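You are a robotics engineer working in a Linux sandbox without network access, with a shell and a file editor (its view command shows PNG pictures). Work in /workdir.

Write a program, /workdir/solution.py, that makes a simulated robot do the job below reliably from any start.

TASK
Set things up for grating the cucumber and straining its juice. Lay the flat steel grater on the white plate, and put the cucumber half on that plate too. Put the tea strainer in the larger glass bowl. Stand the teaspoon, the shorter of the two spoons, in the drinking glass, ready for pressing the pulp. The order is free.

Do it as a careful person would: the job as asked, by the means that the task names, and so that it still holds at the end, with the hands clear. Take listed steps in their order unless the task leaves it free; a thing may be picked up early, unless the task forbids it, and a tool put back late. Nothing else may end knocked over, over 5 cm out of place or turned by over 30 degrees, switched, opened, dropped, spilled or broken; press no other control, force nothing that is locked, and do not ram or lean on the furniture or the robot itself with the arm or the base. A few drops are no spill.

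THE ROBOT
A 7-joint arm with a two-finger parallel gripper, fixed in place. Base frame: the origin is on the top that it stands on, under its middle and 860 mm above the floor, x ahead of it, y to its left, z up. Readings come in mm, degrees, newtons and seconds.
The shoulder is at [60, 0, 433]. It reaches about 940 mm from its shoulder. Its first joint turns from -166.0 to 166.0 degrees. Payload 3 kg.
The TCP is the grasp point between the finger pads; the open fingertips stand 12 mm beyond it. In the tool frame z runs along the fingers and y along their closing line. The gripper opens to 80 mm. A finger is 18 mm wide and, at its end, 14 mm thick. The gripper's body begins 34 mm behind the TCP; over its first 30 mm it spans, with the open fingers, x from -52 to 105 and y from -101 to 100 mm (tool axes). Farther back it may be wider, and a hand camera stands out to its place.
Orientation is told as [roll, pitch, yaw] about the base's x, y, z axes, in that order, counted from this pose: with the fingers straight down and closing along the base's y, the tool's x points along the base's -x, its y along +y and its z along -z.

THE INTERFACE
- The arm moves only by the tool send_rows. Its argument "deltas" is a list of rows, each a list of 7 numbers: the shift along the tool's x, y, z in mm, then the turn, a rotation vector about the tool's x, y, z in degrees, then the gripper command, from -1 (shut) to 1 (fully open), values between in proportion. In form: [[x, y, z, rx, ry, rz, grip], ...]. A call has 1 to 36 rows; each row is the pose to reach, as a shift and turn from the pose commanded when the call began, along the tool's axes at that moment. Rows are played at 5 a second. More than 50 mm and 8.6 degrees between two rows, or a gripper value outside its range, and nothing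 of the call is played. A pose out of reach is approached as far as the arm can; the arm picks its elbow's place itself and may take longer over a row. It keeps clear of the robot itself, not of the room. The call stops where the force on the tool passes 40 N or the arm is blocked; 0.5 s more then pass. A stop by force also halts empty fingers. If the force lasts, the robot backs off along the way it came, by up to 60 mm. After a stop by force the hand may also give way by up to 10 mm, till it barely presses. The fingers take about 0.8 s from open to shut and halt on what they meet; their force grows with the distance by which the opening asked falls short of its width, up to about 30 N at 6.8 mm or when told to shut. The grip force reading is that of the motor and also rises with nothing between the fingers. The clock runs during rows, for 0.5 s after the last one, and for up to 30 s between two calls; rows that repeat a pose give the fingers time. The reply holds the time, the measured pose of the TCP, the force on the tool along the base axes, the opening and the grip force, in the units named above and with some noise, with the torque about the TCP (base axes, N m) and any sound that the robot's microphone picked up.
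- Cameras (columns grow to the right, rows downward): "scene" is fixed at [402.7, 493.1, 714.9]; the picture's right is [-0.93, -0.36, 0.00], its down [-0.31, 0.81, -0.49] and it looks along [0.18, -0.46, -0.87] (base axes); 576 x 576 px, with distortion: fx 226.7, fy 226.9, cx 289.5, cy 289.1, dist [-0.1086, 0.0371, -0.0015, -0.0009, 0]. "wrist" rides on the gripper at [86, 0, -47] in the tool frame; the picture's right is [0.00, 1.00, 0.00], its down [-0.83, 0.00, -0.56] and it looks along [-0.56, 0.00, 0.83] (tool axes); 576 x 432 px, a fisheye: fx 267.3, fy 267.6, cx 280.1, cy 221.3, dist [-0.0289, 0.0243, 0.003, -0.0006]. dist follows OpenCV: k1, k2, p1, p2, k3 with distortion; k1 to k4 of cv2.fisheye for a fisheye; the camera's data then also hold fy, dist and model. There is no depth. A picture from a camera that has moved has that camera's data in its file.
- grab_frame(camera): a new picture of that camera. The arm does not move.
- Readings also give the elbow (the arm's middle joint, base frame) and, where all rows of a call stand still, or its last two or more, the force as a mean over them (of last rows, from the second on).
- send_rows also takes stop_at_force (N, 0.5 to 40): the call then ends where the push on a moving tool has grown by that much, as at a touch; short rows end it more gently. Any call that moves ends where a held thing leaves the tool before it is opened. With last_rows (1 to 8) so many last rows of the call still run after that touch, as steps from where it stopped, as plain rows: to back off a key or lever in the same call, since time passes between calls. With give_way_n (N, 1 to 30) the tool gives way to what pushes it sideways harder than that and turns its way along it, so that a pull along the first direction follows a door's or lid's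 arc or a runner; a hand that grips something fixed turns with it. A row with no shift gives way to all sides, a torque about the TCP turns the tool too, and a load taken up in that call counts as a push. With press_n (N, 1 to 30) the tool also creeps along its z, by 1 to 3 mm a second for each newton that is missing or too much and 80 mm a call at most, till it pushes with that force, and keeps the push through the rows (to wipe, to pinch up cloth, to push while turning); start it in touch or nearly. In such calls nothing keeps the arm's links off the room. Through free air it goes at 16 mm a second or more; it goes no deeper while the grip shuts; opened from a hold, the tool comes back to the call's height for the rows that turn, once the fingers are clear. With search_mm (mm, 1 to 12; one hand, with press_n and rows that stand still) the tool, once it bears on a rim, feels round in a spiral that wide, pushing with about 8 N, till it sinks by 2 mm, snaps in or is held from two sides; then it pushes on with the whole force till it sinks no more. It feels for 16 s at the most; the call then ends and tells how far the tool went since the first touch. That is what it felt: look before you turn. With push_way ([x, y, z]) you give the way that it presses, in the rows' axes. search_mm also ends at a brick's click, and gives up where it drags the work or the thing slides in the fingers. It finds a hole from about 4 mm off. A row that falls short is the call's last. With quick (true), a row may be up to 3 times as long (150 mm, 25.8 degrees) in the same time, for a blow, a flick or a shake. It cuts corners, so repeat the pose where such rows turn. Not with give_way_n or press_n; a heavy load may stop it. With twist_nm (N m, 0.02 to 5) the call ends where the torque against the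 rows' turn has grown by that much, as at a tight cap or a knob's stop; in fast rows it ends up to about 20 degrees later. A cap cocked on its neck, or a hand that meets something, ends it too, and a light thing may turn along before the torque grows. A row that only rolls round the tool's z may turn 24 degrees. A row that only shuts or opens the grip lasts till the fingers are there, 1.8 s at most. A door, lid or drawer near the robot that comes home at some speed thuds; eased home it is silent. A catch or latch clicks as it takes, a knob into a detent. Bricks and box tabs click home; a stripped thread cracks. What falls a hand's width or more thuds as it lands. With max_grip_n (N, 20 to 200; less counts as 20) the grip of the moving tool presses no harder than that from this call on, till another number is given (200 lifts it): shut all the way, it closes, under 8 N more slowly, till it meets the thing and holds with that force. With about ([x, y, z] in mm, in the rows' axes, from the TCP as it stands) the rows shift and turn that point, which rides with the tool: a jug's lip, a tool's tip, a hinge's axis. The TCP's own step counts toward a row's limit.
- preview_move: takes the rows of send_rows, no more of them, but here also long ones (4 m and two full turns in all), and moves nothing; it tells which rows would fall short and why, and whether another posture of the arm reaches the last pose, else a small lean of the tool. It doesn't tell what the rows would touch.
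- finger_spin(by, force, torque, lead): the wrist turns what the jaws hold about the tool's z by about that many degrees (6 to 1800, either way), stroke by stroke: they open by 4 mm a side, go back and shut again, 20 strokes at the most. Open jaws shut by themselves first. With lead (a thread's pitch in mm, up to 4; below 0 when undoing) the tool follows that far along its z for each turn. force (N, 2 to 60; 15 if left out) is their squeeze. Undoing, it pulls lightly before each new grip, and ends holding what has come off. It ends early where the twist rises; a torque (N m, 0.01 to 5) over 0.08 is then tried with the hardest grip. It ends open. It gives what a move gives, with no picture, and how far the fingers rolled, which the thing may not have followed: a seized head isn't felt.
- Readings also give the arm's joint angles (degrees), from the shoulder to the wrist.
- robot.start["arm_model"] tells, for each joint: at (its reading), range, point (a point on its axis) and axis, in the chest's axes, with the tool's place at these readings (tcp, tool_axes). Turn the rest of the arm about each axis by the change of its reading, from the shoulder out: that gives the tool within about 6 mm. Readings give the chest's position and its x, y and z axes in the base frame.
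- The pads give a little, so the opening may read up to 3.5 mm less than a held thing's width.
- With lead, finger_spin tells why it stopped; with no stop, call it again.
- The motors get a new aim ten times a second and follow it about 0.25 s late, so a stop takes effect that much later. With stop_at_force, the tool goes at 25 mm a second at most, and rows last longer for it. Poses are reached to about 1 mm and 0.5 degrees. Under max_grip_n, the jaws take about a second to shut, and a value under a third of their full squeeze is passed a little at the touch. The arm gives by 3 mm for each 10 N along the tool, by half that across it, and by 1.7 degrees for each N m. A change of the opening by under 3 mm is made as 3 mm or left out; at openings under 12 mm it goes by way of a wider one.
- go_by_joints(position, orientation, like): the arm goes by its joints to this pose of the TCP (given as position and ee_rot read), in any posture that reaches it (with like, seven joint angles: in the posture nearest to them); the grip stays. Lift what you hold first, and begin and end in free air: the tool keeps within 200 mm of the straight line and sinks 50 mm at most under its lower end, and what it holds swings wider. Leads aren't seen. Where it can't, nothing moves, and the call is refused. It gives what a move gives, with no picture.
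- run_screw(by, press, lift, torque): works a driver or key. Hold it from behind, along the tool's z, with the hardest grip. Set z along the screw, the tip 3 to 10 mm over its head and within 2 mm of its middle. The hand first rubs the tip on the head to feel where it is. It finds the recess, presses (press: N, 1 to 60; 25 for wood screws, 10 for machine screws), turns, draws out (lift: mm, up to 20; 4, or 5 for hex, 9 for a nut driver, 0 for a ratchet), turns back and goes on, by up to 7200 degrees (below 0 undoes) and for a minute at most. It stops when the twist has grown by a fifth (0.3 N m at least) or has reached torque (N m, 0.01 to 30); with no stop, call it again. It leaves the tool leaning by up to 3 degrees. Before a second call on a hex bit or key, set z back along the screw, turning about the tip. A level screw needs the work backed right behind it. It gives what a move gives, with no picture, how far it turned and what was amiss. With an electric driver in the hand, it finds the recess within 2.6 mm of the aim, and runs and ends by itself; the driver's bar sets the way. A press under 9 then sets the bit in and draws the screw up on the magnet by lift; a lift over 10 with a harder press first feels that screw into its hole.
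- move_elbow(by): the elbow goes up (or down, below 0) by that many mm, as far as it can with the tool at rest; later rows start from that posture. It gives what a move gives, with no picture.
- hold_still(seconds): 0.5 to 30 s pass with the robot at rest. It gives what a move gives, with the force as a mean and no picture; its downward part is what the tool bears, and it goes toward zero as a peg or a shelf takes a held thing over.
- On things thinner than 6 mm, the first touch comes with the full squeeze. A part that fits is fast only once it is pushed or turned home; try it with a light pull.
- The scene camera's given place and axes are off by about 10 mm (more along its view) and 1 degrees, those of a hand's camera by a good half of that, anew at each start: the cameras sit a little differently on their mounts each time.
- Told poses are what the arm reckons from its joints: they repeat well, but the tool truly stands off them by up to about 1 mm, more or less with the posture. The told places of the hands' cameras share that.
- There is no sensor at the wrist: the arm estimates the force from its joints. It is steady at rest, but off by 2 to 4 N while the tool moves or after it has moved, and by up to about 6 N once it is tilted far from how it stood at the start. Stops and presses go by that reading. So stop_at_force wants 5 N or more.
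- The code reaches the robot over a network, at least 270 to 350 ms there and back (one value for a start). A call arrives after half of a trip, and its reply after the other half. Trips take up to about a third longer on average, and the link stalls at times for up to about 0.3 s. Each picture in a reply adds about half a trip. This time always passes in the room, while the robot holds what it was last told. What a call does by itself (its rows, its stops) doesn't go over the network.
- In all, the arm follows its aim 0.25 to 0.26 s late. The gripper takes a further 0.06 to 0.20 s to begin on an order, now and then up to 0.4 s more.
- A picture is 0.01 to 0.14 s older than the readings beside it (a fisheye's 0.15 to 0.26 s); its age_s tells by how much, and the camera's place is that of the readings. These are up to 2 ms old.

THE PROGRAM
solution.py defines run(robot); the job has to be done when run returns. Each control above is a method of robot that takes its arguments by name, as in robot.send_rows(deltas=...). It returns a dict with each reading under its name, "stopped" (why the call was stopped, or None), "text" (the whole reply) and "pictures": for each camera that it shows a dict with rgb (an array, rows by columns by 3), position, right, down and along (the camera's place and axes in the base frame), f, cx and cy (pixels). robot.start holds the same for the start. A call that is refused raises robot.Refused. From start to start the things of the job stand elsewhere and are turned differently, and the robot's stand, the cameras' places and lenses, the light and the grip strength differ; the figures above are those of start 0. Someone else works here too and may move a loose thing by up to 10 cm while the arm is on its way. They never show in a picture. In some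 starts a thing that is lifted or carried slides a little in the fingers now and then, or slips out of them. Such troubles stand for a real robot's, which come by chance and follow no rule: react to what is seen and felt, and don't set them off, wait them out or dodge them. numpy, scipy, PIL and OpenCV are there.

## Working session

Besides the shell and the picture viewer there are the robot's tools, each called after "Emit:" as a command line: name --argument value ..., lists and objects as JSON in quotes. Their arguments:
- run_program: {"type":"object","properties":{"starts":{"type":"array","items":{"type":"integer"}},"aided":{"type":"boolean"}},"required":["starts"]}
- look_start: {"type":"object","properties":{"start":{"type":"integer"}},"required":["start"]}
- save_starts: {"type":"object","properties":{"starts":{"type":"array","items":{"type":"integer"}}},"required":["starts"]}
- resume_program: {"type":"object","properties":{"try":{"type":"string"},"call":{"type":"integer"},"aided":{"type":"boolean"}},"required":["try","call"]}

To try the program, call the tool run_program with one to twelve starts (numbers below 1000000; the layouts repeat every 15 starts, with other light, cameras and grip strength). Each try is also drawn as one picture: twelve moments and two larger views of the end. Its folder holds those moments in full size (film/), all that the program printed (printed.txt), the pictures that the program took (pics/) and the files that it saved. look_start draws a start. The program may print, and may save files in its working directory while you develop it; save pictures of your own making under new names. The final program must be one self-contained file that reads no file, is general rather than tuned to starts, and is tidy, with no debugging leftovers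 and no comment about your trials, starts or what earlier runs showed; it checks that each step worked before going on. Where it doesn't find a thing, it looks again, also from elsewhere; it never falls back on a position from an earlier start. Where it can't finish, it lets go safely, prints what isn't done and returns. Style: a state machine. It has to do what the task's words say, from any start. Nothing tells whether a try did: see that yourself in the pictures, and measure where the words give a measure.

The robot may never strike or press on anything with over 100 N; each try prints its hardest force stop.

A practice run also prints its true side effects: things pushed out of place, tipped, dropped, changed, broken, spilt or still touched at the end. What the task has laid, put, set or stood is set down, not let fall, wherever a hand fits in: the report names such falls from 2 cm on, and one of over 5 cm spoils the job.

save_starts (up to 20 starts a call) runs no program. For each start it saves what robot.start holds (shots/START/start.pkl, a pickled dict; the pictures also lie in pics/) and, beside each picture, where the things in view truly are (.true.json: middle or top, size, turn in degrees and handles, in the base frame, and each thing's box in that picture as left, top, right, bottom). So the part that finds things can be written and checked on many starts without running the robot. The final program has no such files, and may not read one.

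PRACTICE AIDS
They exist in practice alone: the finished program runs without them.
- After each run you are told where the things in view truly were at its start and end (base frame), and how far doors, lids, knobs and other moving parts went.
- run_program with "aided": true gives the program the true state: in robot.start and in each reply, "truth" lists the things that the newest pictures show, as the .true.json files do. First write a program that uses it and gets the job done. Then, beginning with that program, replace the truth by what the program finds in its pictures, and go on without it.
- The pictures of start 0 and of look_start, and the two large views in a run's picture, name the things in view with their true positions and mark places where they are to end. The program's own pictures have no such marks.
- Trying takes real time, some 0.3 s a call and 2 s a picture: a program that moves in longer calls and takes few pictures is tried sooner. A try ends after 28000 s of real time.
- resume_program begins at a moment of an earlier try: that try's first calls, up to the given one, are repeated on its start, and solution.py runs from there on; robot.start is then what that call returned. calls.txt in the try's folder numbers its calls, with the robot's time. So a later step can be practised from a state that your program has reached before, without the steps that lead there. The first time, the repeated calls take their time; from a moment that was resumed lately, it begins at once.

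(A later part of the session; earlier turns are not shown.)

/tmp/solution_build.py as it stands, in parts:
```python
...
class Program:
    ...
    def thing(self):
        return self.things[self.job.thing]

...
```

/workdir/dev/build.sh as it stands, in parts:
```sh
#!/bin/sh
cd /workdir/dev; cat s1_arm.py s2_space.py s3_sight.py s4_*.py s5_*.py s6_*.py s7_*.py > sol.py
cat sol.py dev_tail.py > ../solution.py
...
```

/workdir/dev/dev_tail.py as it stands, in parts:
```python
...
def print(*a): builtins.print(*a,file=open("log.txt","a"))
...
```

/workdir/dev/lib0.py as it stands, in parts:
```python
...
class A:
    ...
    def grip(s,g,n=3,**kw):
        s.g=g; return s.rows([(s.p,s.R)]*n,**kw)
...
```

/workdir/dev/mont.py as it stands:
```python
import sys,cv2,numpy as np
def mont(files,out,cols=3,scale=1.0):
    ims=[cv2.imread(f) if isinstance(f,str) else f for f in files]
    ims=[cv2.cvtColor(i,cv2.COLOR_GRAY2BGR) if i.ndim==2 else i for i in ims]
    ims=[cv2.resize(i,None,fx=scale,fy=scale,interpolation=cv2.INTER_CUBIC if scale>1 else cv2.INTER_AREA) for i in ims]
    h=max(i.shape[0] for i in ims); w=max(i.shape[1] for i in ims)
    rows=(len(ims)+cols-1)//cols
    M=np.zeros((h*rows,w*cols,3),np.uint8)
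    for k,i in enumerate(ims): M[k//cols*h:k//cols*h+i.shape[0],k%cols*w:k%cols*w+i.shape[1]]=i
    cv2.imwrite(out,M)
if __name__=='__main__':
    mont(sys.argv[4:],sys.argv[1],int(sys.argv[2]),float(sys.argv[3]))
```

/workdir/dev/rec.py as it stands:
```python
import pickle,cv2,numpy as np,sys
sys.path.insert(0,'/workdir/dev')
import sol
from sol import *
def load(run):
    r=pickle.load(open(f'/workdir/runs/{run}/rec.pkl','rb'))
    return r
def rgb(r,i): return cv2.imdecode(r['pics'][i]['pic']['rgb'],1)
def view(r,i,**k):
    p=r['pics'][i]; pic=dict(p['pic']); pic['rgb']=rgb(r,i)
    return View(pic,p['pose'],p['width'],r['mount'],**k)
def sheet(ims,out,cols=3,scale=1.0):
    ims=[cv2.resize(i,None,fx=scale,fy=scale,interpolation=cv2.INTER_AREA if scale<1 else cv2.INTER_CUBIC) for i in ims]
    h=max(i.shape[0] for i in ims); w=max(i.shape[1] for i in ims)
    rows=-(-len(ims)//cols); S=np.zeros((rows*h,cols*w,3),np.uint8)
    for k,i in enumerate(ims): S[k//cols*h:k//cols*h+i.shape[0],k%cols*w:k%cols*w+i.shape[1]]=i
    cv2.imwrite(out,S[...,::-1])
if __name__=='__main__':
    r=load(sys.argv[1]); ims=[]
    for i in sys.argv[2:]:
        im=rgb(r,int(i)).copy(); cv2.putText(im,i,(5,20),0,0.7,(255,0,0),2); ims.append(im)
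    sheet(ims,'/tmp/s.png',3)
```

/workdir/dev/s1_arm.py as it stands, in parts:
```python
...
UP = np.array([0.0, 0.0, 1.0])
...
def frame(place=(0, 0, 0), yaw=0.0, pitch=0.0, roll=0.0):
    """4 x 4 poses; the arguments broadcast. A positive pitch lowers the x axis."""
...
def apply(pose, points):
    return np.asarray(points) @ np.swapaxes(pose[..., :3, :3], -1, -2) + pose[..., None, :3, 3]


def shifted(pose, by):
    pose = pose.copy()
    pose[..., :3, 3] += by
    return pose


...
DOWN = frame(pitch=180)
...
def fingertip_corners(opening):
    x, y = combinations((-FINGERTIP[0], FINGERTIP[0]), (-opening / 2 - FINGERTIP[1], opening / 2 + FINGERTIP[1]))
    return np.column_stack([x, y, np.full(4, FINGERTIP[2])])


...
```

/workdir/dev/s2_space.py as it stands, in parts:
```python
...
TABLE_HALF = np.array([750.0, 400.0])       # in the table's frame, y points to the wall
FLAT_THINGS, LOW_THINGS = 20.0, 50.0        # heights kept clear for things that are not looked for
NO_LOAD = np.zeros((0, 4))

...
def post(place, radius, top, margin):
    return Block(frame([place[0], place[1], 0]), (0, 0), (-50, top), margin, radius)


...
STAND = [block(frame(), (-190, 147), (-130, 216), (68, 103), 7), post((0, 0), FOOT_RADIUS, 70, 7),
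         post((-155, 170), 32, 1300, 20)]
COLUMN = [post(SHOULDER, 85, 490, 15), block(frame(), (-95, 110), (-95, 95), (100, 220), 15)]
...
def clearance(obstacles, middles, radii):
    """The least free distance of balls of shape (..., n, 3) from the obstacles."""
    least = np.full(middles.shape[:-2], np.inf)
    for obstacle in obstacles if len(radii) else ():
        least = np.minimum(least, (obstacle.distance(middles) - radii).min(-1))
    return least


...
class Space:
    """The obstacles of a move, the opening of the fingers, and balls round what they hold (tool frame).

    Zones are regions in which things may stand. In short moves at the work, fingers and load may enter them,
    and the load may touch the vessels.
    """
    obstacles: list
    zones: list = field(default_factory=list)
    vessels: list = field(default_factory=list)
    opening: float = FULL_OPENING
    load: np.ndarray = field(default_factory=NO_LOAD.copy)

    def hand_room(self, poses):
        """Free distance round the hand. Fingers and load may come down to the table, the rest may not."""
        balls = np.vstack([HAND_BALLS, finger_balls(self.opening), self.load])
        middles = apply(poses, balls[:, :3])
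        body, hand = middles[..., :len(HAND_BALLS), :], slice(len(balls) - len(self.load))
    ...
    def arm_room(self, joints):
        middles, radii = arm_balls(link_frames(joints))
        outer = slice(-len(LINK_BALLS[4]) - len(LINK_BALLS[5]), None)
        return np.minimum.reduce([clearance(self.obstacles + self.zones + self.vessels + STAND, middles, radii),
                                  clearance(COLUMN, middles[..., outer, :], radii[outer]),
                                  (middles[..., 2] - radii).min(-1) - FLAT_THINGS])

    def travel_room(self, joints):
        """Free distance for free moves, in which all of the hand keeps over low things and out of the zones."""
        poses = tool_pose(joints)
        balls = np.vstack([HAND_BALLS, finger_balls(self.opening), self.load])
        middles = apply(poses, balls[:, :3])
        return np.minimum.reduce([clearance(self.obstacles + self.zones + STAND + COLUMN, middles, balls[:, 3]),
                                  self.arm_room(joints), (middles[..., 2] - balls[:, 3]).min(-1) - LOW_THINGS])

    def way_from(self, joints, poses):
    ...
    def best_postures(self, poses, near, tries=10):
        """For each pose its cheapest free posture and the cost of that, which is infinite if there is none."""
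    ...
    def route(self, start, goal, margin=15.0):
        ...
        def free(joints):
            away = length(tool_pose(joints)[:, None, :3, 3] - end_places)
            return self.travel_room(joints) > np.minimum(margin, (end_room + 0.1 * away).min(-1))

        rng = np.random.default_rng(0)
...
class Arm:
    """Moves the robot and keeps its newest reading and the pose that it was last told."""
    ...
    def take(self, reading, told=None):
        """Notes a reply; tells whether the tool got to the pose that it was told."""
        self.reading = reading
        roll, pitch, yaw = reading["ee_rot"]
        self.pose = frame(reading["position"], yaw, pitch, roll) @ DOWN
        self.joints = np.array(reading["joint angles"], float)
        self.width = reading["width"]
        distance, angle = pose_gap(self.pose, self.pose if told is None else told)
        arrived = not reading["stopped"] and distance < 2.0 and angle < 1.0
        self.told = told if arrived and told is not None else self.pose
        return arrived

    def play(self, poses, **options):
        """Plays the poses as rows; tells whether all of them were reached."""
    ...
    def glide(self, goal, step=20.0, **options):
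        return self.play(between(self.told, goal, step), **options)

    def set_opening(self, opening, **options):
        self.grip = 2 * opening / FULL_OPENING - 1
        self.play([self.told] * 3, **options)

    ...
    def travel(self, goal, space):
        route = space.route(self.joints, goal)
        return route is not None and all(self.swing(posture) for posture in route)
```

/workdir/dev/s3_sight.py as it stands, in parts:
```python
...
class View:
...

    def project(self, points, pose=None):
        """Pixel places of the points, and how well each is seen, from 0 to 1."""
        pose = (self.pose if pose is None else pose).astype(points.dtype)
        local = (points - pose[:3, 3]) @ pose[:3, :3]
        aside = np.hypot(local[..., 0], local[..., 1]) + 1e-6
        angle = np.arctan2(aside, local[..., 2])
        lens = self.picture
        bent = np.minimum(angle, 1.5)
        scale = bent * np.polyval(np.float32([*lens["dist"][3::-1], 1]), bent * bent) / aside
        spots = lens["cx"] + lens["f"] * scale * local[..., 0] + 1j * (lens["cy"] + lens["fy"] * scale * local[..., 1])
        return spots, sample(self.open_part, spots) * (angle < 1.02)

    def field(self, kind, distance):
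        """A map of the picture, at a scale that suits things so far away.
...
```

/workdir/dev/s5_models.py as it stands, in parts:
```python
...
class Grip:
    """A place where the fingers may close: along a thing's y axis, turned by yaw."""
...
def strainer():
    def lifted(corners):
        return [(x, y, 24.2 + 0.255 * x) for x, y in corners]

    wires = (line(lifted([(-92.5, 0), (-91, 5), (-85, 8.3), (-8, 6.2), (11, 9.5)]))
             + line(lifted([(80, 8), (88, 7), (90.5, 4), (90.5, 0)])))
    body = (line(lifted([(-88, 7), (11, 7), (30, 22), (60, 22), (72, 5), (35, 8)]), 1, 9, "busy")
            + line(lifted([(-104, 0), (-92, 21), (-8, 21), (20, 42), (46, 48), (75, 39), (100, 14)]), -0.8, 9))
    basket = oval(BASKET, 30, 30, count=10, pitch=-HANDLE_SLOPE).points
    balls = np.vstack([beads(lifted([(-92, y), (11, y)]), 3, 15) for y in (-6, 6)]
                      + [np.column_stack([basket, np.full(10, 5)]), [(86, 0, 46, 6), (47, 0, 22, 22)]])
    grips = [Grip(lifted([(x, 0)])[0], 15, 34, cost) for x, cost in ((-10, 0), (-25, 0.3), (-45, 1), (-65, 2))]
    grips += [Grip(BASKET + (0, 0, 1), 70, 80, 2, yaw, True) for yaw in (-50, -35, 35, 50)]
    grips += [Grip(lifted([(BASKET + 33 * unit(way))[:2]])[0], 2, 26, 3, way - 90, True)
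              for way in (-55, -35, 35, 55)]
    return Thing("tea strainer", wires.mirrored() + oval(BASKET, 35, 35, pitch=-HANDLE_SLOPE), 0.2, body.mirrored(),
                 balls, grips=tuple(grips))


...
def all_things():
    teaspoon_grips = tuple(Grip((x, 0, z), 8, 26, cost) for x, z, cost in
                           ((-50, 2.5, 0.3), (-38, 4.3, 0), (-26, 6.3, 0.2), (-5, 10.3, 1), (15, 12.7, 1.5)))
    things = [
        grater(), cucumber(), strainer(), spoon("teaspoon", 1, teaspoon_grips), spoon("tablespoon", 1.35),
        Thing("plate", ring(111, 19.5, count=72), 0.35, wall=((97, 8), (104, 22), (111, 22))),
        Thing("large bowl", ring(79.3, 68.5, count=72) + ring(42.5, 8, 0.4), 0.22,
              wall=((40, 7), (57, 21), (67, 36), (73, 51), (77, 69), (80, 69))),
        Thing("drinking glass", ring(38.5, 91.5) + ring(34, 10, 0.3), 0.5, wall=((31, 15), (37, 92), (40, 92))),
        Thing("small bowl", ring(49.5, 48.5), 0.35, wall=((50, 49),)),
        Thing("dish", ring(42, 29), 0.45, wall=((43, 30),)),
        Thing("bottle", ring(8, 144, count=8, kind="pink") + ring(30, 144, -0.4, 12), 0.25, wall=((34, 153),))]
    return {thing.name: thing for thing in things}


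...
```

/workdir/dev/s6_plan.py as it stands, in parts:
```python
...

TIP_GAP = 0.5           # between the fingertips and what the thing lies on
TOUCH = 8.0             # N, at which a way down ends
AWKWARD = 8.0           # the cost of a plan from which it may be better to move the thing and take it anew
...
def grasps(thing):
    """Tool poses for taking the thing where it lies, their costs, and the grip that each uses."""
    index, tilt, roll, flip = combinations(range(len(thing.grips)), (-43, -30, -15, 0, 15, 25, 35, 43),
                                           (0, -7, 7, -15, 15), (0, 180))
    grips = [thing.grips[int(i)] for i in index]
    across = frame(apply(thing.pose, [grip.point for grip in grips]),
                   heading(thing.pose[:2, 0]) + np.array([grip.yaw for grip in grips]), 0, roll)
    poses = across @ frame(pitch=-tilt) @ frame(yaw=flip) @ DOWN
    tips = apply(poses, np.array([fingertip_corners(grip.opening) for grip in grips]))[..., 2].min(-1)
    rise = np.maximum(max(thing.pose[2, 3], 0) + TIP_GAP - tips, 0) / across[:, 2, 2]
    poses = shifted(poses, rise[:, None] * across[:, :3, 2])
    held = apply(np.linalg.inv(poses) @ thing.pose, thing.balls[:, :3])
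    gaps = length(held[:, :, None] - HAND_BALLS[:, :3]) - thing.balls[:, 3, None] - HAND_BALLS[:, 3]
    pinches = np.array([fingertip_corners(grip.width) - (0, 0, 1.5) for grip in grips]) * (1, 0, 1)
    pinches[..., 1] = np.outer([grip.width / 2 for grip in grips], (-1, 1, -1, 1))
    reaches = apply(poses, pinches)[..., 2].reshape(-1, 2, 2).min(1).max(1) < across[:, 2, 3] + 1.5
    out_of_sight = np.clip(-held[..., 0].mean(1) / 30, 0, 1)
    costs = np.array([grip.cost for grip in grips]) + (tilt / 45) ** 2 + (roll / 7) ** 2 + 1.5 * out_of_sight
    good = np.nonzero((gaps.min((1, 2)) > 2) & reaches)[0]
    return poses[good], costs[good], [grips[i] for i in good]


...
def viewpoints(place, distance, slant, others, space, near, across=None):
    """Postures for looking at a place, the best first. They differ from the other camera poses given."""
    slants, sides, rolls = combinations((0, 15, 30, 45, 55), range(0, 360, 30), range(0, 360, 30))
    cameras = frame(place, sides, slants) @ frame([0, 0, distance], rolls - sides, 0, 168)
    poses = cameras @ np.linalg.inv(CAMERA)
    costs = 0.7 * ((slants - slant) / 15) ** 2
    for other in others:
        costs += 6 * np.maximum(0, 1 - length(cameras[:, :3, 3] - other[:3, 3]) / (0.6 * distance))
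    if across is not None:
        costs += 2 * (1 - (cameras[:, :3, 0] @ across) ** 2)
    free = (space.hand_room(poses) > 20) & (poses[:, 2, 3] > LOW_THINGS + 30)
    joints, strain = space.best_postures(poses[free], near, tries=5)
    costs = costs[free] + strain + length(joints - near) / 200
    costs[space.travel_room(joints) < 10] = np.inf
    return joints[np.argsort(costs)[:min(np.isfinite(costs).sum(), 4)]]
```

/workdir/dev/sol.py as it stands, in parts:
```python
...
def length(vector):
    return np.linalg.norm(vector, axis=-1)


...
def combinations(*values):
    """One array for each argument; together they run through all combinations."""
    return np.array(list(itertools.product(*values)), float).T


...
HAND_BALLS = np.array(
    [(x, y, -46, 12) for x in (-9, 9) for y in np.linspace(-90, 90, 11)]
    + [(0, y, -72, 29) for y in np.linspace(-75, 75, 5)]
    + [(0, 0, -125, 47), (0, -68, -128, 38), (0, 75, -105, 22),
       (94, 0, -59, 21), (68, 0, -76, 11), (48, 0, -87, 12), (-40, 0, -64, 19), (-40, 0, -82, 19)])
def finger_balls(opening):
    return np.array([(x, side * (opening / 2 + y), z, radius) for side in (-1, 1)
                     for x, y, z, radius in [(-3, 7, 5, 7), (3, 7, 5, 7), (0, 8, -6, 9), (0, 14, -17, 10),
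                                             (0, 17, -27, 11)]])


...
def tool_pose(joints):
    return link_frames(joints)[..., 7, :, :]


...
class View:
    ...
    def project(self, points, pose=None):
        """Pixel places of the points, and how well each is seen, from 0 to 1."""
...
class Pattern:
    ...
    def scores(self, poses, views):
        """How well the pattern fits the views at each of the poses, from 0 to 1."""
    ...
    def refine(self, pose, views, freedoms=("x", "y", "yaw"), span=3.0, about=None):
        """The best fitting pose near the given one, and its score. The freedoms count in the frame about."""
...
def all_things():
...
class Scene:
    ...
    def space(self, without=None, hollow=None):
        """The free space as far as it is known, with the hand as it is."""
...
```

```bash
cd /workdir/dev; cat base.py | head -60; cat t8.py; python - <<'E'
import json,glob,numpy as np
for i in range(15):
    T={}
    for f in glob.glob(f'/workdir/shots/{i}/pics/*.true.json'):
        for t in json.load(open(f)) if isinstance(json.load(open(f)),list) else json.load(open(f)).get('things'):
            T[t['name']]=t
    print(i,[(n[:8],[int(v) for v in T[n]['centre'][:2]],int(T[n]['yaw'])) for n in ('teaspoon','tumbler','grater','tea strainer') if n in T])
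E
```

```text
import numpy as np, cv2, json, pickle, glob, os, sys
from scipy.spatial.transform import Rotation as Rot
from mont import mont
def load(f):
    p=json.load(open(f.replace('.png','.json'))); p['rgb']=cv2.imread(f)[...,::-1].copy(); return p
class Cam:
    def __init__(s,p,corr=None):
        s.p=p; s.rgb=p['rgb']; s.C=np.array(p['position'],float)
        s.R=Rot.from_matrix(np.array([p['right'],p['down'],p['along']],float).T).as_matrix()
        if corr is not None:
            s.C=s.C+s.R@corr[:3]; s.R=s.R@Rot.from_rotvec(corr[3:6],degrees=True).as_matrix()
        s.fish=p['model']=='fisheye'; s.k=np.array(p['dist']); s.f=np.array([p['f'],p['fy']]); s.c=np.array([p['cx'],p['cy']])
    def proj(s,P):
        q=(P-s.C)@s.R; r=np.hypot(q[...,0],q[...,1])+1e-9; th=np.arctan2(r,q[...,2]); k=s.k
        if s.fish:
            t2=th*th; d=th*(1+t2*(k[0]+t2*(k[1]+t2*(k[2]+t2*k[3])))); xy=q[...,:2]*(d/r)[...,None]; ok=th<1.06
        else:
            xy=q[...,:2]/np.maximum(q[...,2:],1e-3); x,y=xy[...,0],xy[...,1]; r2=x*x+y*y; g=1+r2*(k[0]+r2*(k[1]+r2*k[4]))
            xy=np.stack([x*g+2*k[2]*x*y+k[3]*(r2+2*x*x),y*g+k[2]*(r2+2*y*y)+2*k[3]*x*y],-1); ok=th<1.12
        uv=xy*s.f+s.c; h,w=s.rgb.shape[:2]
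        return uv, ok&(uv[...,0]>0)&(uv[...,0]<w-1)&(uv[...,1]>0)&(uv[...,1]<h-1)
    def ray(s,uv):
        xy=((np.array(uv,float)-s.c)/s.f).reshape(-1,1,2)
        n=(cv2.fisheye.undistortPoints(xy,np.eye(3),s.k) if s.fish else cv2.undistortPoints(xy,np.eye(3),s.k)).reshape(-1,2)
        d=np.c_[n,np.ones(len(n))]@s.R.T; return d/np.linalg.norm(d,axis=1,keepdims=True)
    def hit(s,uv,z):
        d=s.ray(uv); return s.C+d*((z-s.C[2])/d[:,2])[:,None]
    def sample(s,P,interp=cv2.INTER_CUBIC):
        uv,ok=s.proj(P); uv=uv.astype(np.float32)
        im=cv2.remap(s.rgb,uv[...,0],uv[...,1],interp); im[~ok]=0; return im,ok
def rot2(a): a=np.radians(a); return np.array([[np.cos(a),-np.sin(a)],[np.sin(a),np.cos(a)]])
def truth(i):
    T={}
    for c in('scene','wrist'):
        for t in json.load(open(f'/workdir/shots/{i}/pics/000_{c}.true.json'))['things']: T.setdefault(t['name'],t)
    return T
# table frame of layout: base = rot2(a)@T + o
FR={0:(0,0,0),1:(0,0,0),2:(-45,556,214),3:(0,50,-50),4:(-45,591,178),5:(-90,0,0),6:(0,0,0),7:(0,0,0),8:(0,100,-50),9:(0,0,-50),10:(-90,0,0),11:(0,50,-50),12:(0,50,-50),13:(0,50,0),14:(0,100,0)}
def frame(i):
    a,x,y=FR[i%15]
    if a==-45: return a,np.array([x,y])-rot2(a)@[292,594]
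    if i%15==10: return a,np.array([606,-140])-rot2(a)@[540,606]
    if i%15==5: return a,np.array([0,-50.])
    return a,np.array([x,y],float)
def data(i):
    return pickle.load(open(f"/workdir/runs/{'004' if i==12 else '006' if i>12 else '005'}_start{i}/data.pkl",'rb'))
GT=np.load('/workdir/dev/gt.npy')
def toolcam(s,corr):
    p=dict(s['pic']); M=np.linalg.inv(s['pose'])
    p['position']=M[:3,:3]@p['position']+M[:3,3]
    for k in('right','down','along'): p[k]=M[:3,:3]@p[k]
    return Cam(p,corr)
def views(name,maxd=330,starts=range(15)):
    out=[]
    for i in starts:
        D=data(i)
        for s in D['shots']:
            if s['tag'] in('scene','fingers'): continue
            t=[t for t in s['truth'] if t['name']==name]
            if not t: continue
from sol import *
import base,time,pickle,sys
MT=pickle.load(open('mt2.pkl','rb'))
NAMES={'spoon':'tablespoon','large glass bowl':'large bowl','tumbler':'drinking glass','small glass bowl':'small bowl','dip dish':'dish','rose water bottle':'bottle'}
def tpose(t): return frame([*t['centre'][:2],0],t['yaw']+(90 if t['name']=='grater' else 0))
class R: pass
def setup(i):
    D=base.data(i); r=R(); r.start=D['start']; P=Program(r); P.table=MT[i][1]
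    for s in ([D['start']]+D['shots'])[::-1]:
        for t in s['truth']:
            n=NAMES.get(t['name'],t['name'])
            if n in P.things: P.things[n].pose=tpose(t)
    return P
def desc(P,move,grip):
    held=np.linalg.inv(move.pose)@P.thing.pose; g=np.linalg.inv(held); pl=P.placing(held,grip,move.posture)
    z=g[:3,2]; W=pl.pose@held
    return W,f"{P.job.thing[:6]} x{grip.point[0]} a{np.degrees(np.arctan2(z[0],-z[2])):.0f} b{np.degrees(np.arcsin(z[1])):.0f} cam{'+' if g[0,0]>0 else '-'} c{move.cost:.1f}+{pl.cost:.1f} t{np.degrees(np.arccos(-pl.pose[2,2])):.0f}"
if __name__=='__main__':
  for i in map(int,sys.argv[1:]):
    P=setup(i); out=[]; t0=time.time()
    for P.job in P.jobs:
        b=P.plan()
        if b is None: out.append(P.job.thing+' NONE picks=%d'%len(list(pick_moves(P.thing,P.space([P.thing]),P.arm.joints)))); continue
        W,d=desc(P,*b); out.append(d); P.thing.pose=W
    print(i,' | '.join(out),round(time.time()-t0),flush=True)
0 [('teaspoon', [823, 24], -89), ('tumbler', [780, 324], -42), ('grater', [730, 50], -9), ('tea stra', [421, 100], -177)]
1 [('teaspoon', [734, 236], 108), ('tumbler', [616, 393], -129), ('grater', [863, 36], 73), ('tea stra', [412, -62], 1)]
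2 [('teaspoon', [593, -571], -17), ('tumbler', [581, -142], 2), ('grater', [447, -456], -40), ('tea stra', [119, -194], -148)]
3 [('teaspoon', [706, 106], 99), ('tumbler', [703, 396], -104), ('grater', [859, -102], 87), ('tea stra', [334, -39], -51)]
4 [('teaspoon', [603, -260], 111), ('tumbler', [868, -214], 70), ('grater', [539, -511], -95), ('tea stra', [343, -278], -30)]
5 [('teaspoon', [172, -748], -135), ('tumbler', [418, -532], 96), ('grater', [17, -874], 6), ('tea stra', [0, -200], 0)]
6 [('teaspoon', [775, 271], 84), ('tumbler', [458, 514], 58), ('grater', [711, 24], 160), ('tea stra', [317, -42], 132)]
7 [('teaspoon', [828, 2], 83), ('tumbler', [615, 467], 72), ('grater', [700, -16], 0), ('tea stra', [324, 99], -83)]
8 [('teaspoon', [851, 197], 176), ('tumbler', [820, 437], 33), ('grater', [875, -39], -35), ('tea stra', [231, -54], -167)]
9 [('teaspoon', [699, 309], -38), ('tumbler', [676, 472], 58), ('grater', [690, 94], -30), ('tea stra', [368, -84], -84)]
10 [('teaspoon', [280, -346], 74), ('tumbler', [413, -343], 64), ('grater', [-32, -473], 1), ('tea stra', [78, 272], 9)]
11 [('teaspoon', [772, 156], 70), ('tumbler', [673, 400], -17), ('grater', [842, -41], -99), ('tea stra', [264, -41], 131)]
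12 [('teaspoon', [850, -52], -95), ('tumbler', [846, 368], -34), ('grater', [667, -131], -131), ('tea stra', [215, -26], 68)]
13 [('teaspoon', [768, 159], -22), ('tumbler', [625, 430], 36), ('grater', [786, -73], -98), ('tea stra', [328, 81], -178)]
14 [('teaspoon', [795, 239], 107), ('tumbler', [760, 493], 150), ('grater', [926, -57], 81), ('tea stra', [268, 31], 63)]
```

```bash
cd /workdir/dev; cat > probe3.py <<'E'

def note(*a): pass
def run(robot):
    arm=Arm(robot); sp=Space([post((868,-214),45,92,5)])
    def tr():
        g=robot.grab_frame(camera='wrist'); t=[t for t in g['truth'] if t['name']=='teaspoon']
        return t[0] if t else None
    T=[t for t in robot.start['truth'] if t['name']=='teaspoon'][0]
    for x,tilt,roll,gap in [(-38,0,0,0.5),(-50,0,0,0.5),(-50,0,0,-1),(-38,15,0,-1),(-38,30,0,-1),(-38,43,0,-1),(-26,43,0,-1),(-38,15,7,-1),(-26,15,7,-1),(-15,15,7,-1),(-15,15,15,-1),(-26,30,7,-1),(-15,30,7,-1),(-15,30,0,2),(-26,0,15,-1),(-26,-30,0,-1)]:
        def grasp(T):
            S=frame([*T['centre'][:2],0],T['yaw'])
            pose=S@frame([x,0,0],0,0,roll)@frame(pitch=-tilt)@DOWN
            low=apply(pose,fingertip_corners(8))[:,2].min()
            up=(S@frame([x,0,0],0,0,roll))[:3,2]
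            return shifted(pose,(gap-low)/up[2]*up)
        pose=grasp(T)
        j,c=sp.best_postures(shifted(pose,70*UP)[None],arm.joints)
        if not np.isfinite(c[0]): 
            pose=pose@frame(yaw=180); print('flip'); j,c=sp.best_postures(shifted(pose,70*UP)[None],arm.joints)
        if not np.isfinite(c[0]) or not arm.travel(j[0],sp): print('no way',x,tilt,roll); continue
        flip=pose[:3,0]@grasp(T)[:3,0]<0
        T=tr() or T; pose=grasp(T)@frame(yaw=180*flip)
        arm.set_opening(20)
        arm.glide(shifted(pose,70*UP)); arm.glide(shifted(pose,4*UP),10,stop_at_force=8)
        arm.told=shifted(pose,4*UP); arm.play([pose]*2); f=arm.reading['wrist_force'][2]; arm.told=pose
        arm.set_opening(0); w=arm.width; f2=arm.reading['wrist_force'][2]; arm.told=pose
        arm.glide(shifted(pose,50*UP),12); T2=tr()
        print(x,tilt,roll,gap,'F',f,f2,'w',w,arm.width,'before',T['centre'],T['yaw'],'lifted',T2 and (T2['centre'],T2['yaw'],T2['tilt'],T2['foot_top_z']))
        arm.glide(shifted(pose,1.5*UP),10); arm.set_opening(22); arm.glide(shifted(pose,70*UP)); T=tr() or T
E
cat s1_arm.py s2_space.py probe3.py > ../solution.py
```

```text
(no output)
```

Emit:
run_program --starts '[4]' --aided true

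```text
start 4: the program ran to its end; ended at 314 s after 209 calls; force stops 0; side effects: none; picture: runs/009_start4/film.png
truly, at the start (base frame, mm): grater middle [539.0, -511.0, 2.0], turned -95.0 degrees; plate middle [455.0, -105.0, 11.0], turned 50.0 degrees; cucumber half middle [222.0, -332.0, 19.0], turned 66.0 degrees; tea strainer middle [343.0, -278.0, 24.0], turned -30.0 degrees; large glass bowl middle [519.0, 217.0, 35.0], turned 52.0 degrees; teaspoon middle [603.0, -260.0, 7.0], turned 111.0 degrees; tumbler middle [868.0, -214.0, 46.0], turned 70.0 degrees; coffee jar middle [591.0, 178.0, 617.0], turned -18.0 degrees; green clay jar middle [546.0, 289.0, 617.0], turned -60.0 degrees; oil dropper bottle middle [669.0, 118.0, 610.0], turned -55.0 degrees; oats jar middle [476.0, 328.0, 617.0], turned 13.0 degrees; lid middle [591.0, 178.0, 659.0], turned -18.0 degrees; lid middle [688.0, 123.0, 144.0], turned -37.0 degrees; oil dropper bottle middle [711.0, 75.0, 610.0], turned -49.0 degrees; lid middle [669.0, 118.0, 645.0], turned -55.0 degrees; lid middle [546.0, 289.0, 659.0], turned -60.0 degrees
truly, at the end (base frame, mm): grater middle [539.0, -511.0, 2.0], turned -95.0 degrees; plate middle [455.0, -105.0, 11.0], turned 50.0 degrees; cucumber half middle [222.0, -332.0, 19.0], turned 66.0 degrees; tea strainer middle [343.0, -278.0, 24.0], turned -30.0 degrees; large glass bowl middle [519.0, 217.0, 35.0], turned 52.0 degrees; teaspoon middle [601.0, -268.0, 7.0], turned 84.0 degrees; tumbler middle [868.0, -214.0, 46.0], turned 70.0 degrees; spoon middle [755.0, -425.0, 9.0], turned 48.0 degrees; mask brush middle [784.0, -482.0, 4.0], turned 53.0 degrees; lid middle [776.0, 41.0, 86.0], turned -51.0 degrees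; dip dish middle [985.0, -344.0, 15.0], turned -45.0 degrees; lid middle [992.0, -181.0, 93.0], turned -35.0 degrees; honey jar middle [992.0, -181.0, 48.0], turned -35.0 degrees; rose water bottle middle [688.0, 123.0, 74.0], turned -37.0 degrees; small glass bowl middle [292.0, 9.0, 24.0], turned -45.0 degrees; kitchen scale middle [929.0, -570.0, 9.0], turned -49.0 degrees
-38 0 0 0.5 F 0.4 0.4 w 7.4 7.4 before [603.0, -260.0, 7.0] 111.0 lifted ([603.0, -260.0, 57.0], 111.0, 0, [50.0, 64.0])
-50 0 0 0.5 F 0.4 0.2 w 8.4 8.4 before [603.0, -260.0, 7.0] 111.0 lifted ([603.0, -260.0, 57.0], 111.0, 0, [50.0, 65.0])
-50 0 0 -1 F 4.8 4.0 w 8.4 8.4 before [603.0, -260.0, 7.0] 111.0 lifted ([603.0, -259.0, 55.0], 111.0, 0, [48.0, 63.0])
-38 15 0 -1 F 4.2 3.0 w 7.2 7.2 before [603.0, -260.0, 7.0] 111.0 lifted ([603.0, -260.0, 56.0], 111.0, 0, [49.0, 63.0])
-38 30 0 -1 F 4.2 4.0 w 7.2 7.2 before [603.0, -260.0, 7.0] 111.0 lifted ([602.0, -259.0, 56.0], 111.0, 0, [48.0, 63.0])
-38 43 0 -1 F 7.9 6.7 w 0.0 0.0 before [602.0, -260.0, 7.0] 111.0 lifted ([602.0, -260.0, 7.0], 111.0, 0, [0.0, 14.0])
-26 43 0 -1 F 7.2 5.5 w 0.0 0.0 before [602.0, -260.0, 7.0] 111.0 lifted ([602.0, -260.0, 7.0], 111.0, 0, [0.0, 14.0])
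-38 15 7 -1 F 6.5 5.1 w 0.0 0.0 before [602.0, -260.0, 7.0] 111.0 lifted ([599.0, -260.0, 7.0], 108.0, 5, [-1.0, 15.0])
-26 15 7 -1 F 6.6 3.7 w 6.3 6.3 before [595.0, -260.0, 7.0] 105.0 lifted ([595.0, -260.0, 56.0], 105.0, 3, [48.0, 65.0])
-15 15 7 -1 F 4.8 2.7 w 5.9 5.9 before [596.0, -260.0, 7.0] 104.0 lifted ([596.0, -259.0, 56.0], 104.0, 6, [47.0, 64.0])
-15 15 15 -1 F 9.4 3.8 w 2.1 2.1 before [596.0, -260.0, 7.0] 104.0 lifted ([601.0, -259.0, 59.0], 93.0, 73, [38.0, 80.0])
-26 30 7 -1 F 5.2 3.4 w 6.5 0.0 before [604.0, -259.0, 7.0] 82.0 lifted ([600.0, -267.0, 7.0], 84.0, 5, [-1.0, 15.0])
-15 30 7 -1 F 5.1 4.3 w 5.9 5.9 before [598.0, -266.0, 7.0] 82.0 lifted ([598.0, -265.0, 56.0], 82.0, 5, [48.0, 65.0])
-15 30 0 2 F -0.1 -0.2 w 6.3 6.3 before [599.0, -266.0, 7.0] 81.0 lifted ([599.0, -266.0, 57.0], 82.0, 5, [49.0, 65.0])
-26 0 15 -1 F 7.9 4.3 w 6.5 6.5 before [599.0, -266.0, 7.0] 82.0 lifted ([600.0, -268.0, 56.0], 82.0, 15, [45.0, 67.0])
-26 -30 0 -1 F 3.6 1.4 w 6.5 6.5 before [601.0, -268.0, 7.0] 82.0 lifted ([600.0, -268.0, 56.0], 84.0, 12, [45.0, 66.0])
```

```bash
cd /workdir/dev; cp -r /workdir/dev /workdir/dev_v1 2>/dev/null
cat > t10.py <<'E'
from rec import *
r=load('007_start0'); TH=all_things(); ims=[]
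for e in r['rec']:
    if e['what']!='held' or e['name']=='cucumber half': continue
    v=view(r,e['pic']); th=TH[e['name']]; W=v.tool@e['held']
    s0=th.outline.scores(W[None],[v])[0]
    x,z,p=combinations(range(-30,31,3),range(-9,16,3),range(-30,31,3))
    c=v.tool@frame(np.c_[x,0*x,z],0,p)@e['held']; sc=th.outline.scores(c,[v]); k=sc.argmax()
    P,s=th.outline.refine(c[k],[v],('x','y','z','pitch'),2.0,v.tool)
    P1,s1=th.outline.refine(W,[v],('x','y','z','pitch'),2.0,v.tool)
    def d(P):
        D=np.linalg.inv(v.tool)@P@np.linalg.inv(e['held']); return np.round([*D[:3,3],np.degrees(np.arcsin(-D[2,0]))],1)
    print(e['name'],e['pic'],'pred %.2f'%s0,'global %.2f'%s,d(P),'local %.2f'%s1,d(P1))
    im=v.rgb.astype(np.uint8).copy(); im[v.open_part<.5]//=2
    for Q,col in((W,(255,0,0)),(P,(0,200,0))):
        for sp in v.project(apply(Q,th.outline.points))[0]: cv2.circle(im,(int(sp.real),int(sp.imag)),2,col,-1)
    ims.append(im)
sheet(ims,'/tmp/s.png',4,0.8)
E
python t10.py
```

```text
grater 26 pred 0.43 global 0.46 [ 0.2  0.4 -0.6  1.4] local 0.46 [ 0.2  0.4 -0.6  1.4]
grater 27 pred 0.33 global 0.41 [ 0.5 -0.8  1.   0.1] local 0.41 [ 0.8 -0.6  0.8  0.2]
grater 28 pred 0.25 global 0.31 [ 1.8  0.5 -4.8 -9.1] local 0.30 [-1.6 -0.3 -1.2 -1.4]
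tea strainer 46 pred 0.20 global 0.46 [ 1.6  0.  -7.1 -4.7] local 0.44 [-1.9 -0.7 -3.2 -2.8]
tea strainer 47 pred 0.29 global 0.41 [ 3.1  0.  -8.  -7.5] local 0.44 [-1.3 -1.6 -1.5 -2.1]
tea strainer 54 pred 0.26 global 0.50 [ 1.1  0.9 -4.2 -2.2] local 0.49 [ 1.1  0.8 -3.5 -1.4]
tea strainer 55 pred 0.24 global 0.45 [ 2.   0.3 -9.  -7.1] local 0.45 [ 1.   0.4 -3.9 -1.5]
tea strainer 61 pred 0.45 global 0.55 [-1.4 -0.6 14.5 12. ] local 0.48 [ 2.7  0.4 -2.7 -4.3]
tea strainer 62 pred 0.37 global 0.46 [-0.3 -1.5  9.   3.8] local 0.45 [ 1.5 -1.5  2.1 -1.8]
tea strainer 63 pred 0.39 global 0.47 [-0.6 -0.6 11.4  5.1] local 0.43 [ 1.9 -0.3  2.  -1.2]
```

View /tmp/s.png

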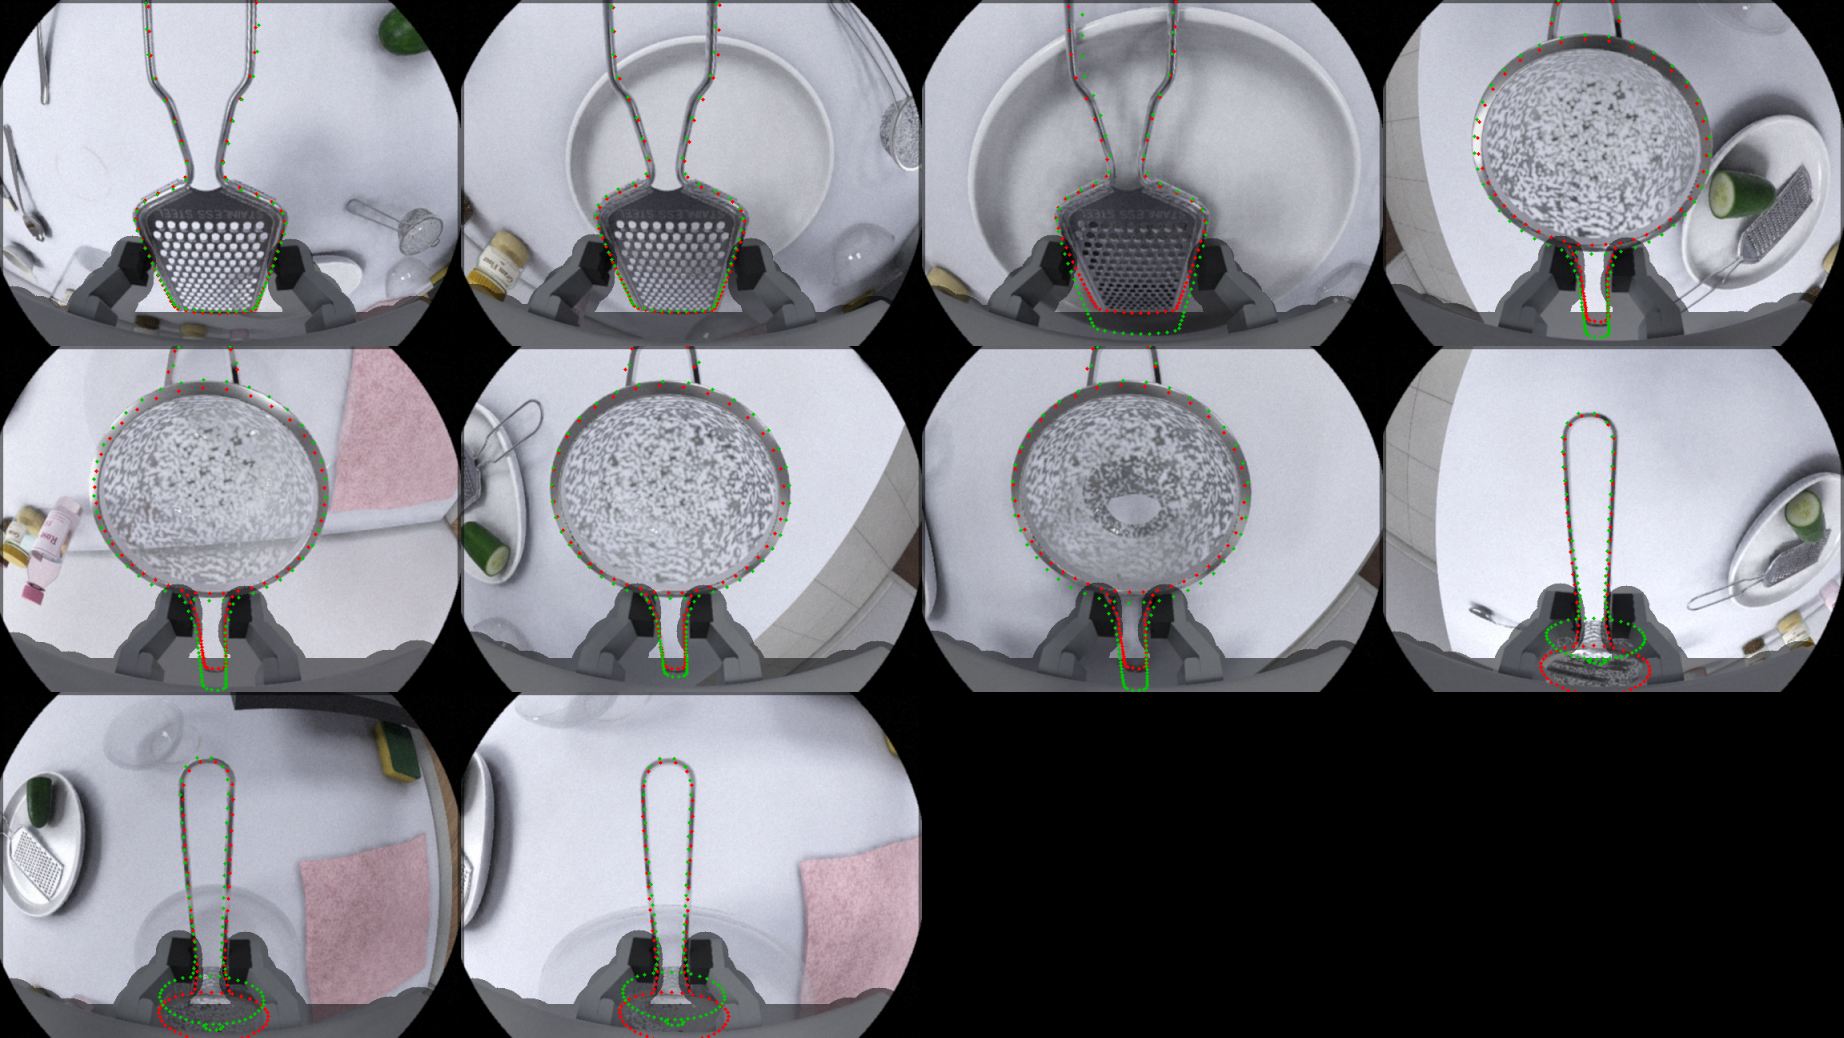

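```bash
cd /workdir/dev; python - <<'E'
def sub(f,a,b,n=1):
    s=open(f).read(); assert s.count(a)>=1,(f,a); open(f,'w').write(s.replace(a,b) if n==0 else s.replace(a,b,n))
f='s2_space.py'
sub(f,'''FLAT_THINGS, LOW_THINGS = 20.0, 50.0        # heights kept clear for things that are not looked for
''','''FLAT_THINGS = 20.0                          # always kept clear for things that are not looked for
LOW_THINGS, TALL_THINGS = 50.0, 95.0        # kept clear in free moves with a load, and without one
''')
sub(f,'''    and the load may touch the vessels.
    """
    obstacles: list
    zones: list = field(default_factory=list)
''','''    and the load may touch the vessels. Berths are regions that only free moves go round.
    """
    obstacles: list
    zones: list = field(default_factory=list)
    berths: list = field(default_factory=list)
''')
sub(f,'''        """Free distance for free moves, in which all of the hand keeps over low things and out of the zones."""
        poses = tool_pose(joints)
        balls = np.vstack([HAND_BALLS, finger_balls(self.opening), self.load])
        middles = apply(poses, balls[:, :3])
        return np.minimum.reduce([clearance(self.obstacles + self.zones + STAND + COLUMN, middles, balls[:, 3]),
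                                  self.arm_room(joints), (middles[..., 2] - balls[:, 3]).min(-1) - LOW_THINGS])
''','''        """Free distances for free moves, in columns: from obstacles, zones, berths and the things on the table."""
        balls = np.vstack([HAND_BALLS, finger_balls(self.opening), self.load])
        middles, radii = apply(tool_pose(joints), balls[:, :3]), balls[:, 3]
        return np.stack([np.minimum(clearance(self.obstacles + STAND + COLUMN, middles, radii), self.arm_room(joints)),
                         clearance(self.zones, middles, radii), clearance(self.berths, middles, radii),
                         (middles[..., 2] - radii).min(-1) - (LOW_THINGS if len(self.load) else TALL_THINGS)], -1)
''')
sub(f,'''            away = length(tool_pose(joints)[:, None, :3, 3] - end_places)
            return self.travel_room(joints) > np.minimum(margin, (end_room + 0.1 * away).min(-1))
''','''            away = length(tool_pose(joints)[:, None, :3, 3] - end_places)[..., None]
            return (self.travel_room(joints) > np.minimum(margin, (end_room + 0.1 * away).min(1))).all(-1)
''')
sub(f,"distance < 2.0 and angle < 1.0","distance < 4.0 and angle < 2.0")
sub(f,'''        self.play([self.told] * 3, **options)''','''        return self.play([self.told] * 3)''')
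sub(f,"def set_opening(self, opening, **options)","def set_opening(self, opening)")

f='s3_sight.py'
sub(f,'''    def project(self, points, pose=None):''','''    def hide(self, balls):
        """Leaves out the part of the picture that a held thing covers, given balls round it in the tool frame."""
        corners = np.vstack([balls[:, :3] + np.outer(balls[:, 3] + 3, way) for way in np.r_[np.eye(3), -np.eye(3)]])
        spots = self.project(apply(self.tool, corners))[0]
        cv2.fillConvexPoly(self.open_part, cv2.convexHull(np.int32(np.column_stack([spots.real, spots.imag]))), 0)

    def project(self, points, pose=None):''')

f='s5_models.py'
sub(f,'''    teaspoon_grips = tuple(Grip((x, 0, z), 8, 26, cost) for x, z, cost in
                           ((-50, 2.5, 0.3), (-38, 4.3, 0), (-26, 6.3, 0.2), (-5, 10.3, 1), (15, 12.7, 1.5)))''',
'''    teaspoon_grips = tuple(Grip((x, 0, z), 7, 24, cost) for x, z, cost in
                           ((-48, 2.8, 0), (-38, 4.3, 0), (-27, 6.1, 0), (-17, 8.1, 0.3), (5, 11.7, 1.5)))''')
sub(f,"15, 34, cost)","17, 36, cost)")

f='s6_plan.py'
sub(f,'''TIP_GAP = 0.5           # between the fingertips and what the thing lies on
''','''TIP_PRESS = 0.7         # how far the fingertips are told to go into the table, so that they surely touch it
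''')
s=open(f).read()
a=s.index("    tips = apply(poses, np.array([fingertip_corners(grip.opening)"); b=s.index("    return poses[good], costs[good]")
s=s[:a]+'''    tips = apply(poses, np.array([fingertip_corners(grip.width) for grip in grips]))[..., 2]
    rise = np.maximum(max(thing.pose[2, 3], 0) - TIP_PRESS - tips.min(-1), 0) / across[:, 2, 2]
    poses = shifted(poses, rise[:, None] * across[:, :3, 2])
    widths = np.array([grip.width for grip in grips])
    edge = apply(poses, fingertip_corners(0) * (1, 0, 1))[..., 2].min(-1) + widths / 2 * abs(across[:, 2, 1])
    depth = across[:, 2, 3] - edge - TIP_PRESS
    held = apply(np.linalg.inv(poses) @ thing.pose, thing.balls[:, :3])
    gaps = length(held[:, :, None] - HAND_BALLS[:, :3]) - thing.balls[:, 3, None] - HAND_BALLS[:, 3]
    out_of_sight = np.clip(-held[..., 0].mean(1) / 30, 0, 1)
    costs = (np.array([grip.cost for grip in grips]) + (tilt / 45) ** 2 + (roll / 7) ** 2
             + 2 * np.maximum(0, 1 - depth / 6) + thing.sight * out_of_sight)
    good = np.nonzero((gaps.min((1, 2)) > 2) & (depth > 2.2))[0]
'''+s[b:]
s=s.replace("(0, -7, 7, -15, 15), (0, 180))","(0, -4, 4, -8, 8, -13, 13), (0, 180))")
s=s.replace('''    slants, sides, rolls = combinations((0, 15, 30, 45, 55), range(0, 360, 30), range(0, 360, 30))
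    cameras = frame(place, sides, slants) @ frame([0, 0, distance], rolls - sides, 0, 168)
''','''    slants, sides, rolls, past = combinations((0, 15, 30, 45, 55), range(0, 360, 30), range(0, 360, 30),
                                              (-38, 38) if len(space.load) else (0,))
    cameras = frame(place, sides, slants) @ frame([0, 0, distance], rolls - sides, 0, 168) @ frame(pitch=past)
''')
s=s.replace('''the best first. They differ from the other camera poses given."""''','''past any load, the best first. They differ from the other camera poses."""''')
s=s.replace("(poses[:, 2, 3] > LOW_THINGS + 30)","(poses[:, 2, 3] > TALL_THINGS + 15)")
s=s.replace("costs[space.travel_room(joints) < 10] = np.inf","costs[space.travel_room(joints).min(-1) < 5] = np.inf")
open(f,'w').write(s)
E
sed -n 1,45p s6_plan.py
```

```text
# ---------------------------------------------------------------- planning

TIP_PRESS = 0.7         # how far the fingertips are told to go into the table, so that they surely touch it
TOUCH = 8.0             # N, at which a way down ends
AWKWARD = 8.0           # the cost of a plan from which it may be better to move the thing and take it anew
LET_GO = 14.0           # how much wider than the thing the fingers open to let go


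@dataclass
class Move:
    """A pose at the work, the hover pose from which a straight way leads to it, and the posture at that."""
    pose: np.ndarray
    hover: np.ndarray
    posture: np.ndarray
    cost: float


def grasps(thing):
    """Tool poses for taking the thing where it lies, their costs, and the grip that each uses."""
    index, tilt, roll, flip = combinations(range(len(thing.grips)), (-43, -30, -15, 0, 15, 25, 35, 43),
                                           (0, -4, 4, -8, 8, -13, 13), (0, 180))
    grips = [thing.grips[int(i)] for i in index]
    across = frame(apply(thing.pose, [grip.point for grip in grips]),
                   heading(thing.pose[:2, 0]) + np.array([grip.yaw for grip in grips]), 0, roll)
    poses = across @ frame(pitch=-tilt) @ frame(yaw=flip) @ DOWN
    tips = apply(poses, np.array([fingertip_corners(grip.width) for grip in grips]))[..., 2]
    rise = np.maximum(max(thing.pose[2, 3], 0) - TIP_PRESS - tips.min(-1), 0) / across[:, 2, 2]
    poses = shifted(poses, rise[:, None] * across[:, :3, 2])
    widths = np.array([grip.width for grip in grips])
    edge = apply(poses, fingertip_corners(0) * (1, 0, 1))[..., 2].min(-1) + widths / 2 * abs(across[:, 2, 1])
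    depth = across[:, 2, 3] - edge - TIP_PRESS
    held = apply(np.linalg.inv(poses) @ thing.pose, thing.balls[:, :3])
    gaps = length(held[:, :, None] - HAND_BALLS[:, :3]) - thing.balls[:, 3, None] - HAND_BALLS[:, 3]
    out_of_sight = np.clip(-held[..., 0].mean(1) / 30, 0, 1)
    costs = (np.array([grip.cost for grip in grips]) + (tilt / 45) ** 2 + (roll / 7) ** 2
             + 2 * np.maximum(0, 1 - depth / 6) + thing.sight * out_of_sight)
    good = np.nonzero((gaps.min((1, 2)) > 2) & (depth > 2.2))[0]
    return poses[good], costs[good], [grips[i] for i in good]


def pick_moves(thing, space, near):
    """Yields (move, grip) for the ways of taking the thing, the cheapest first."""
    poses, costs, grips = grasps(thing)
```

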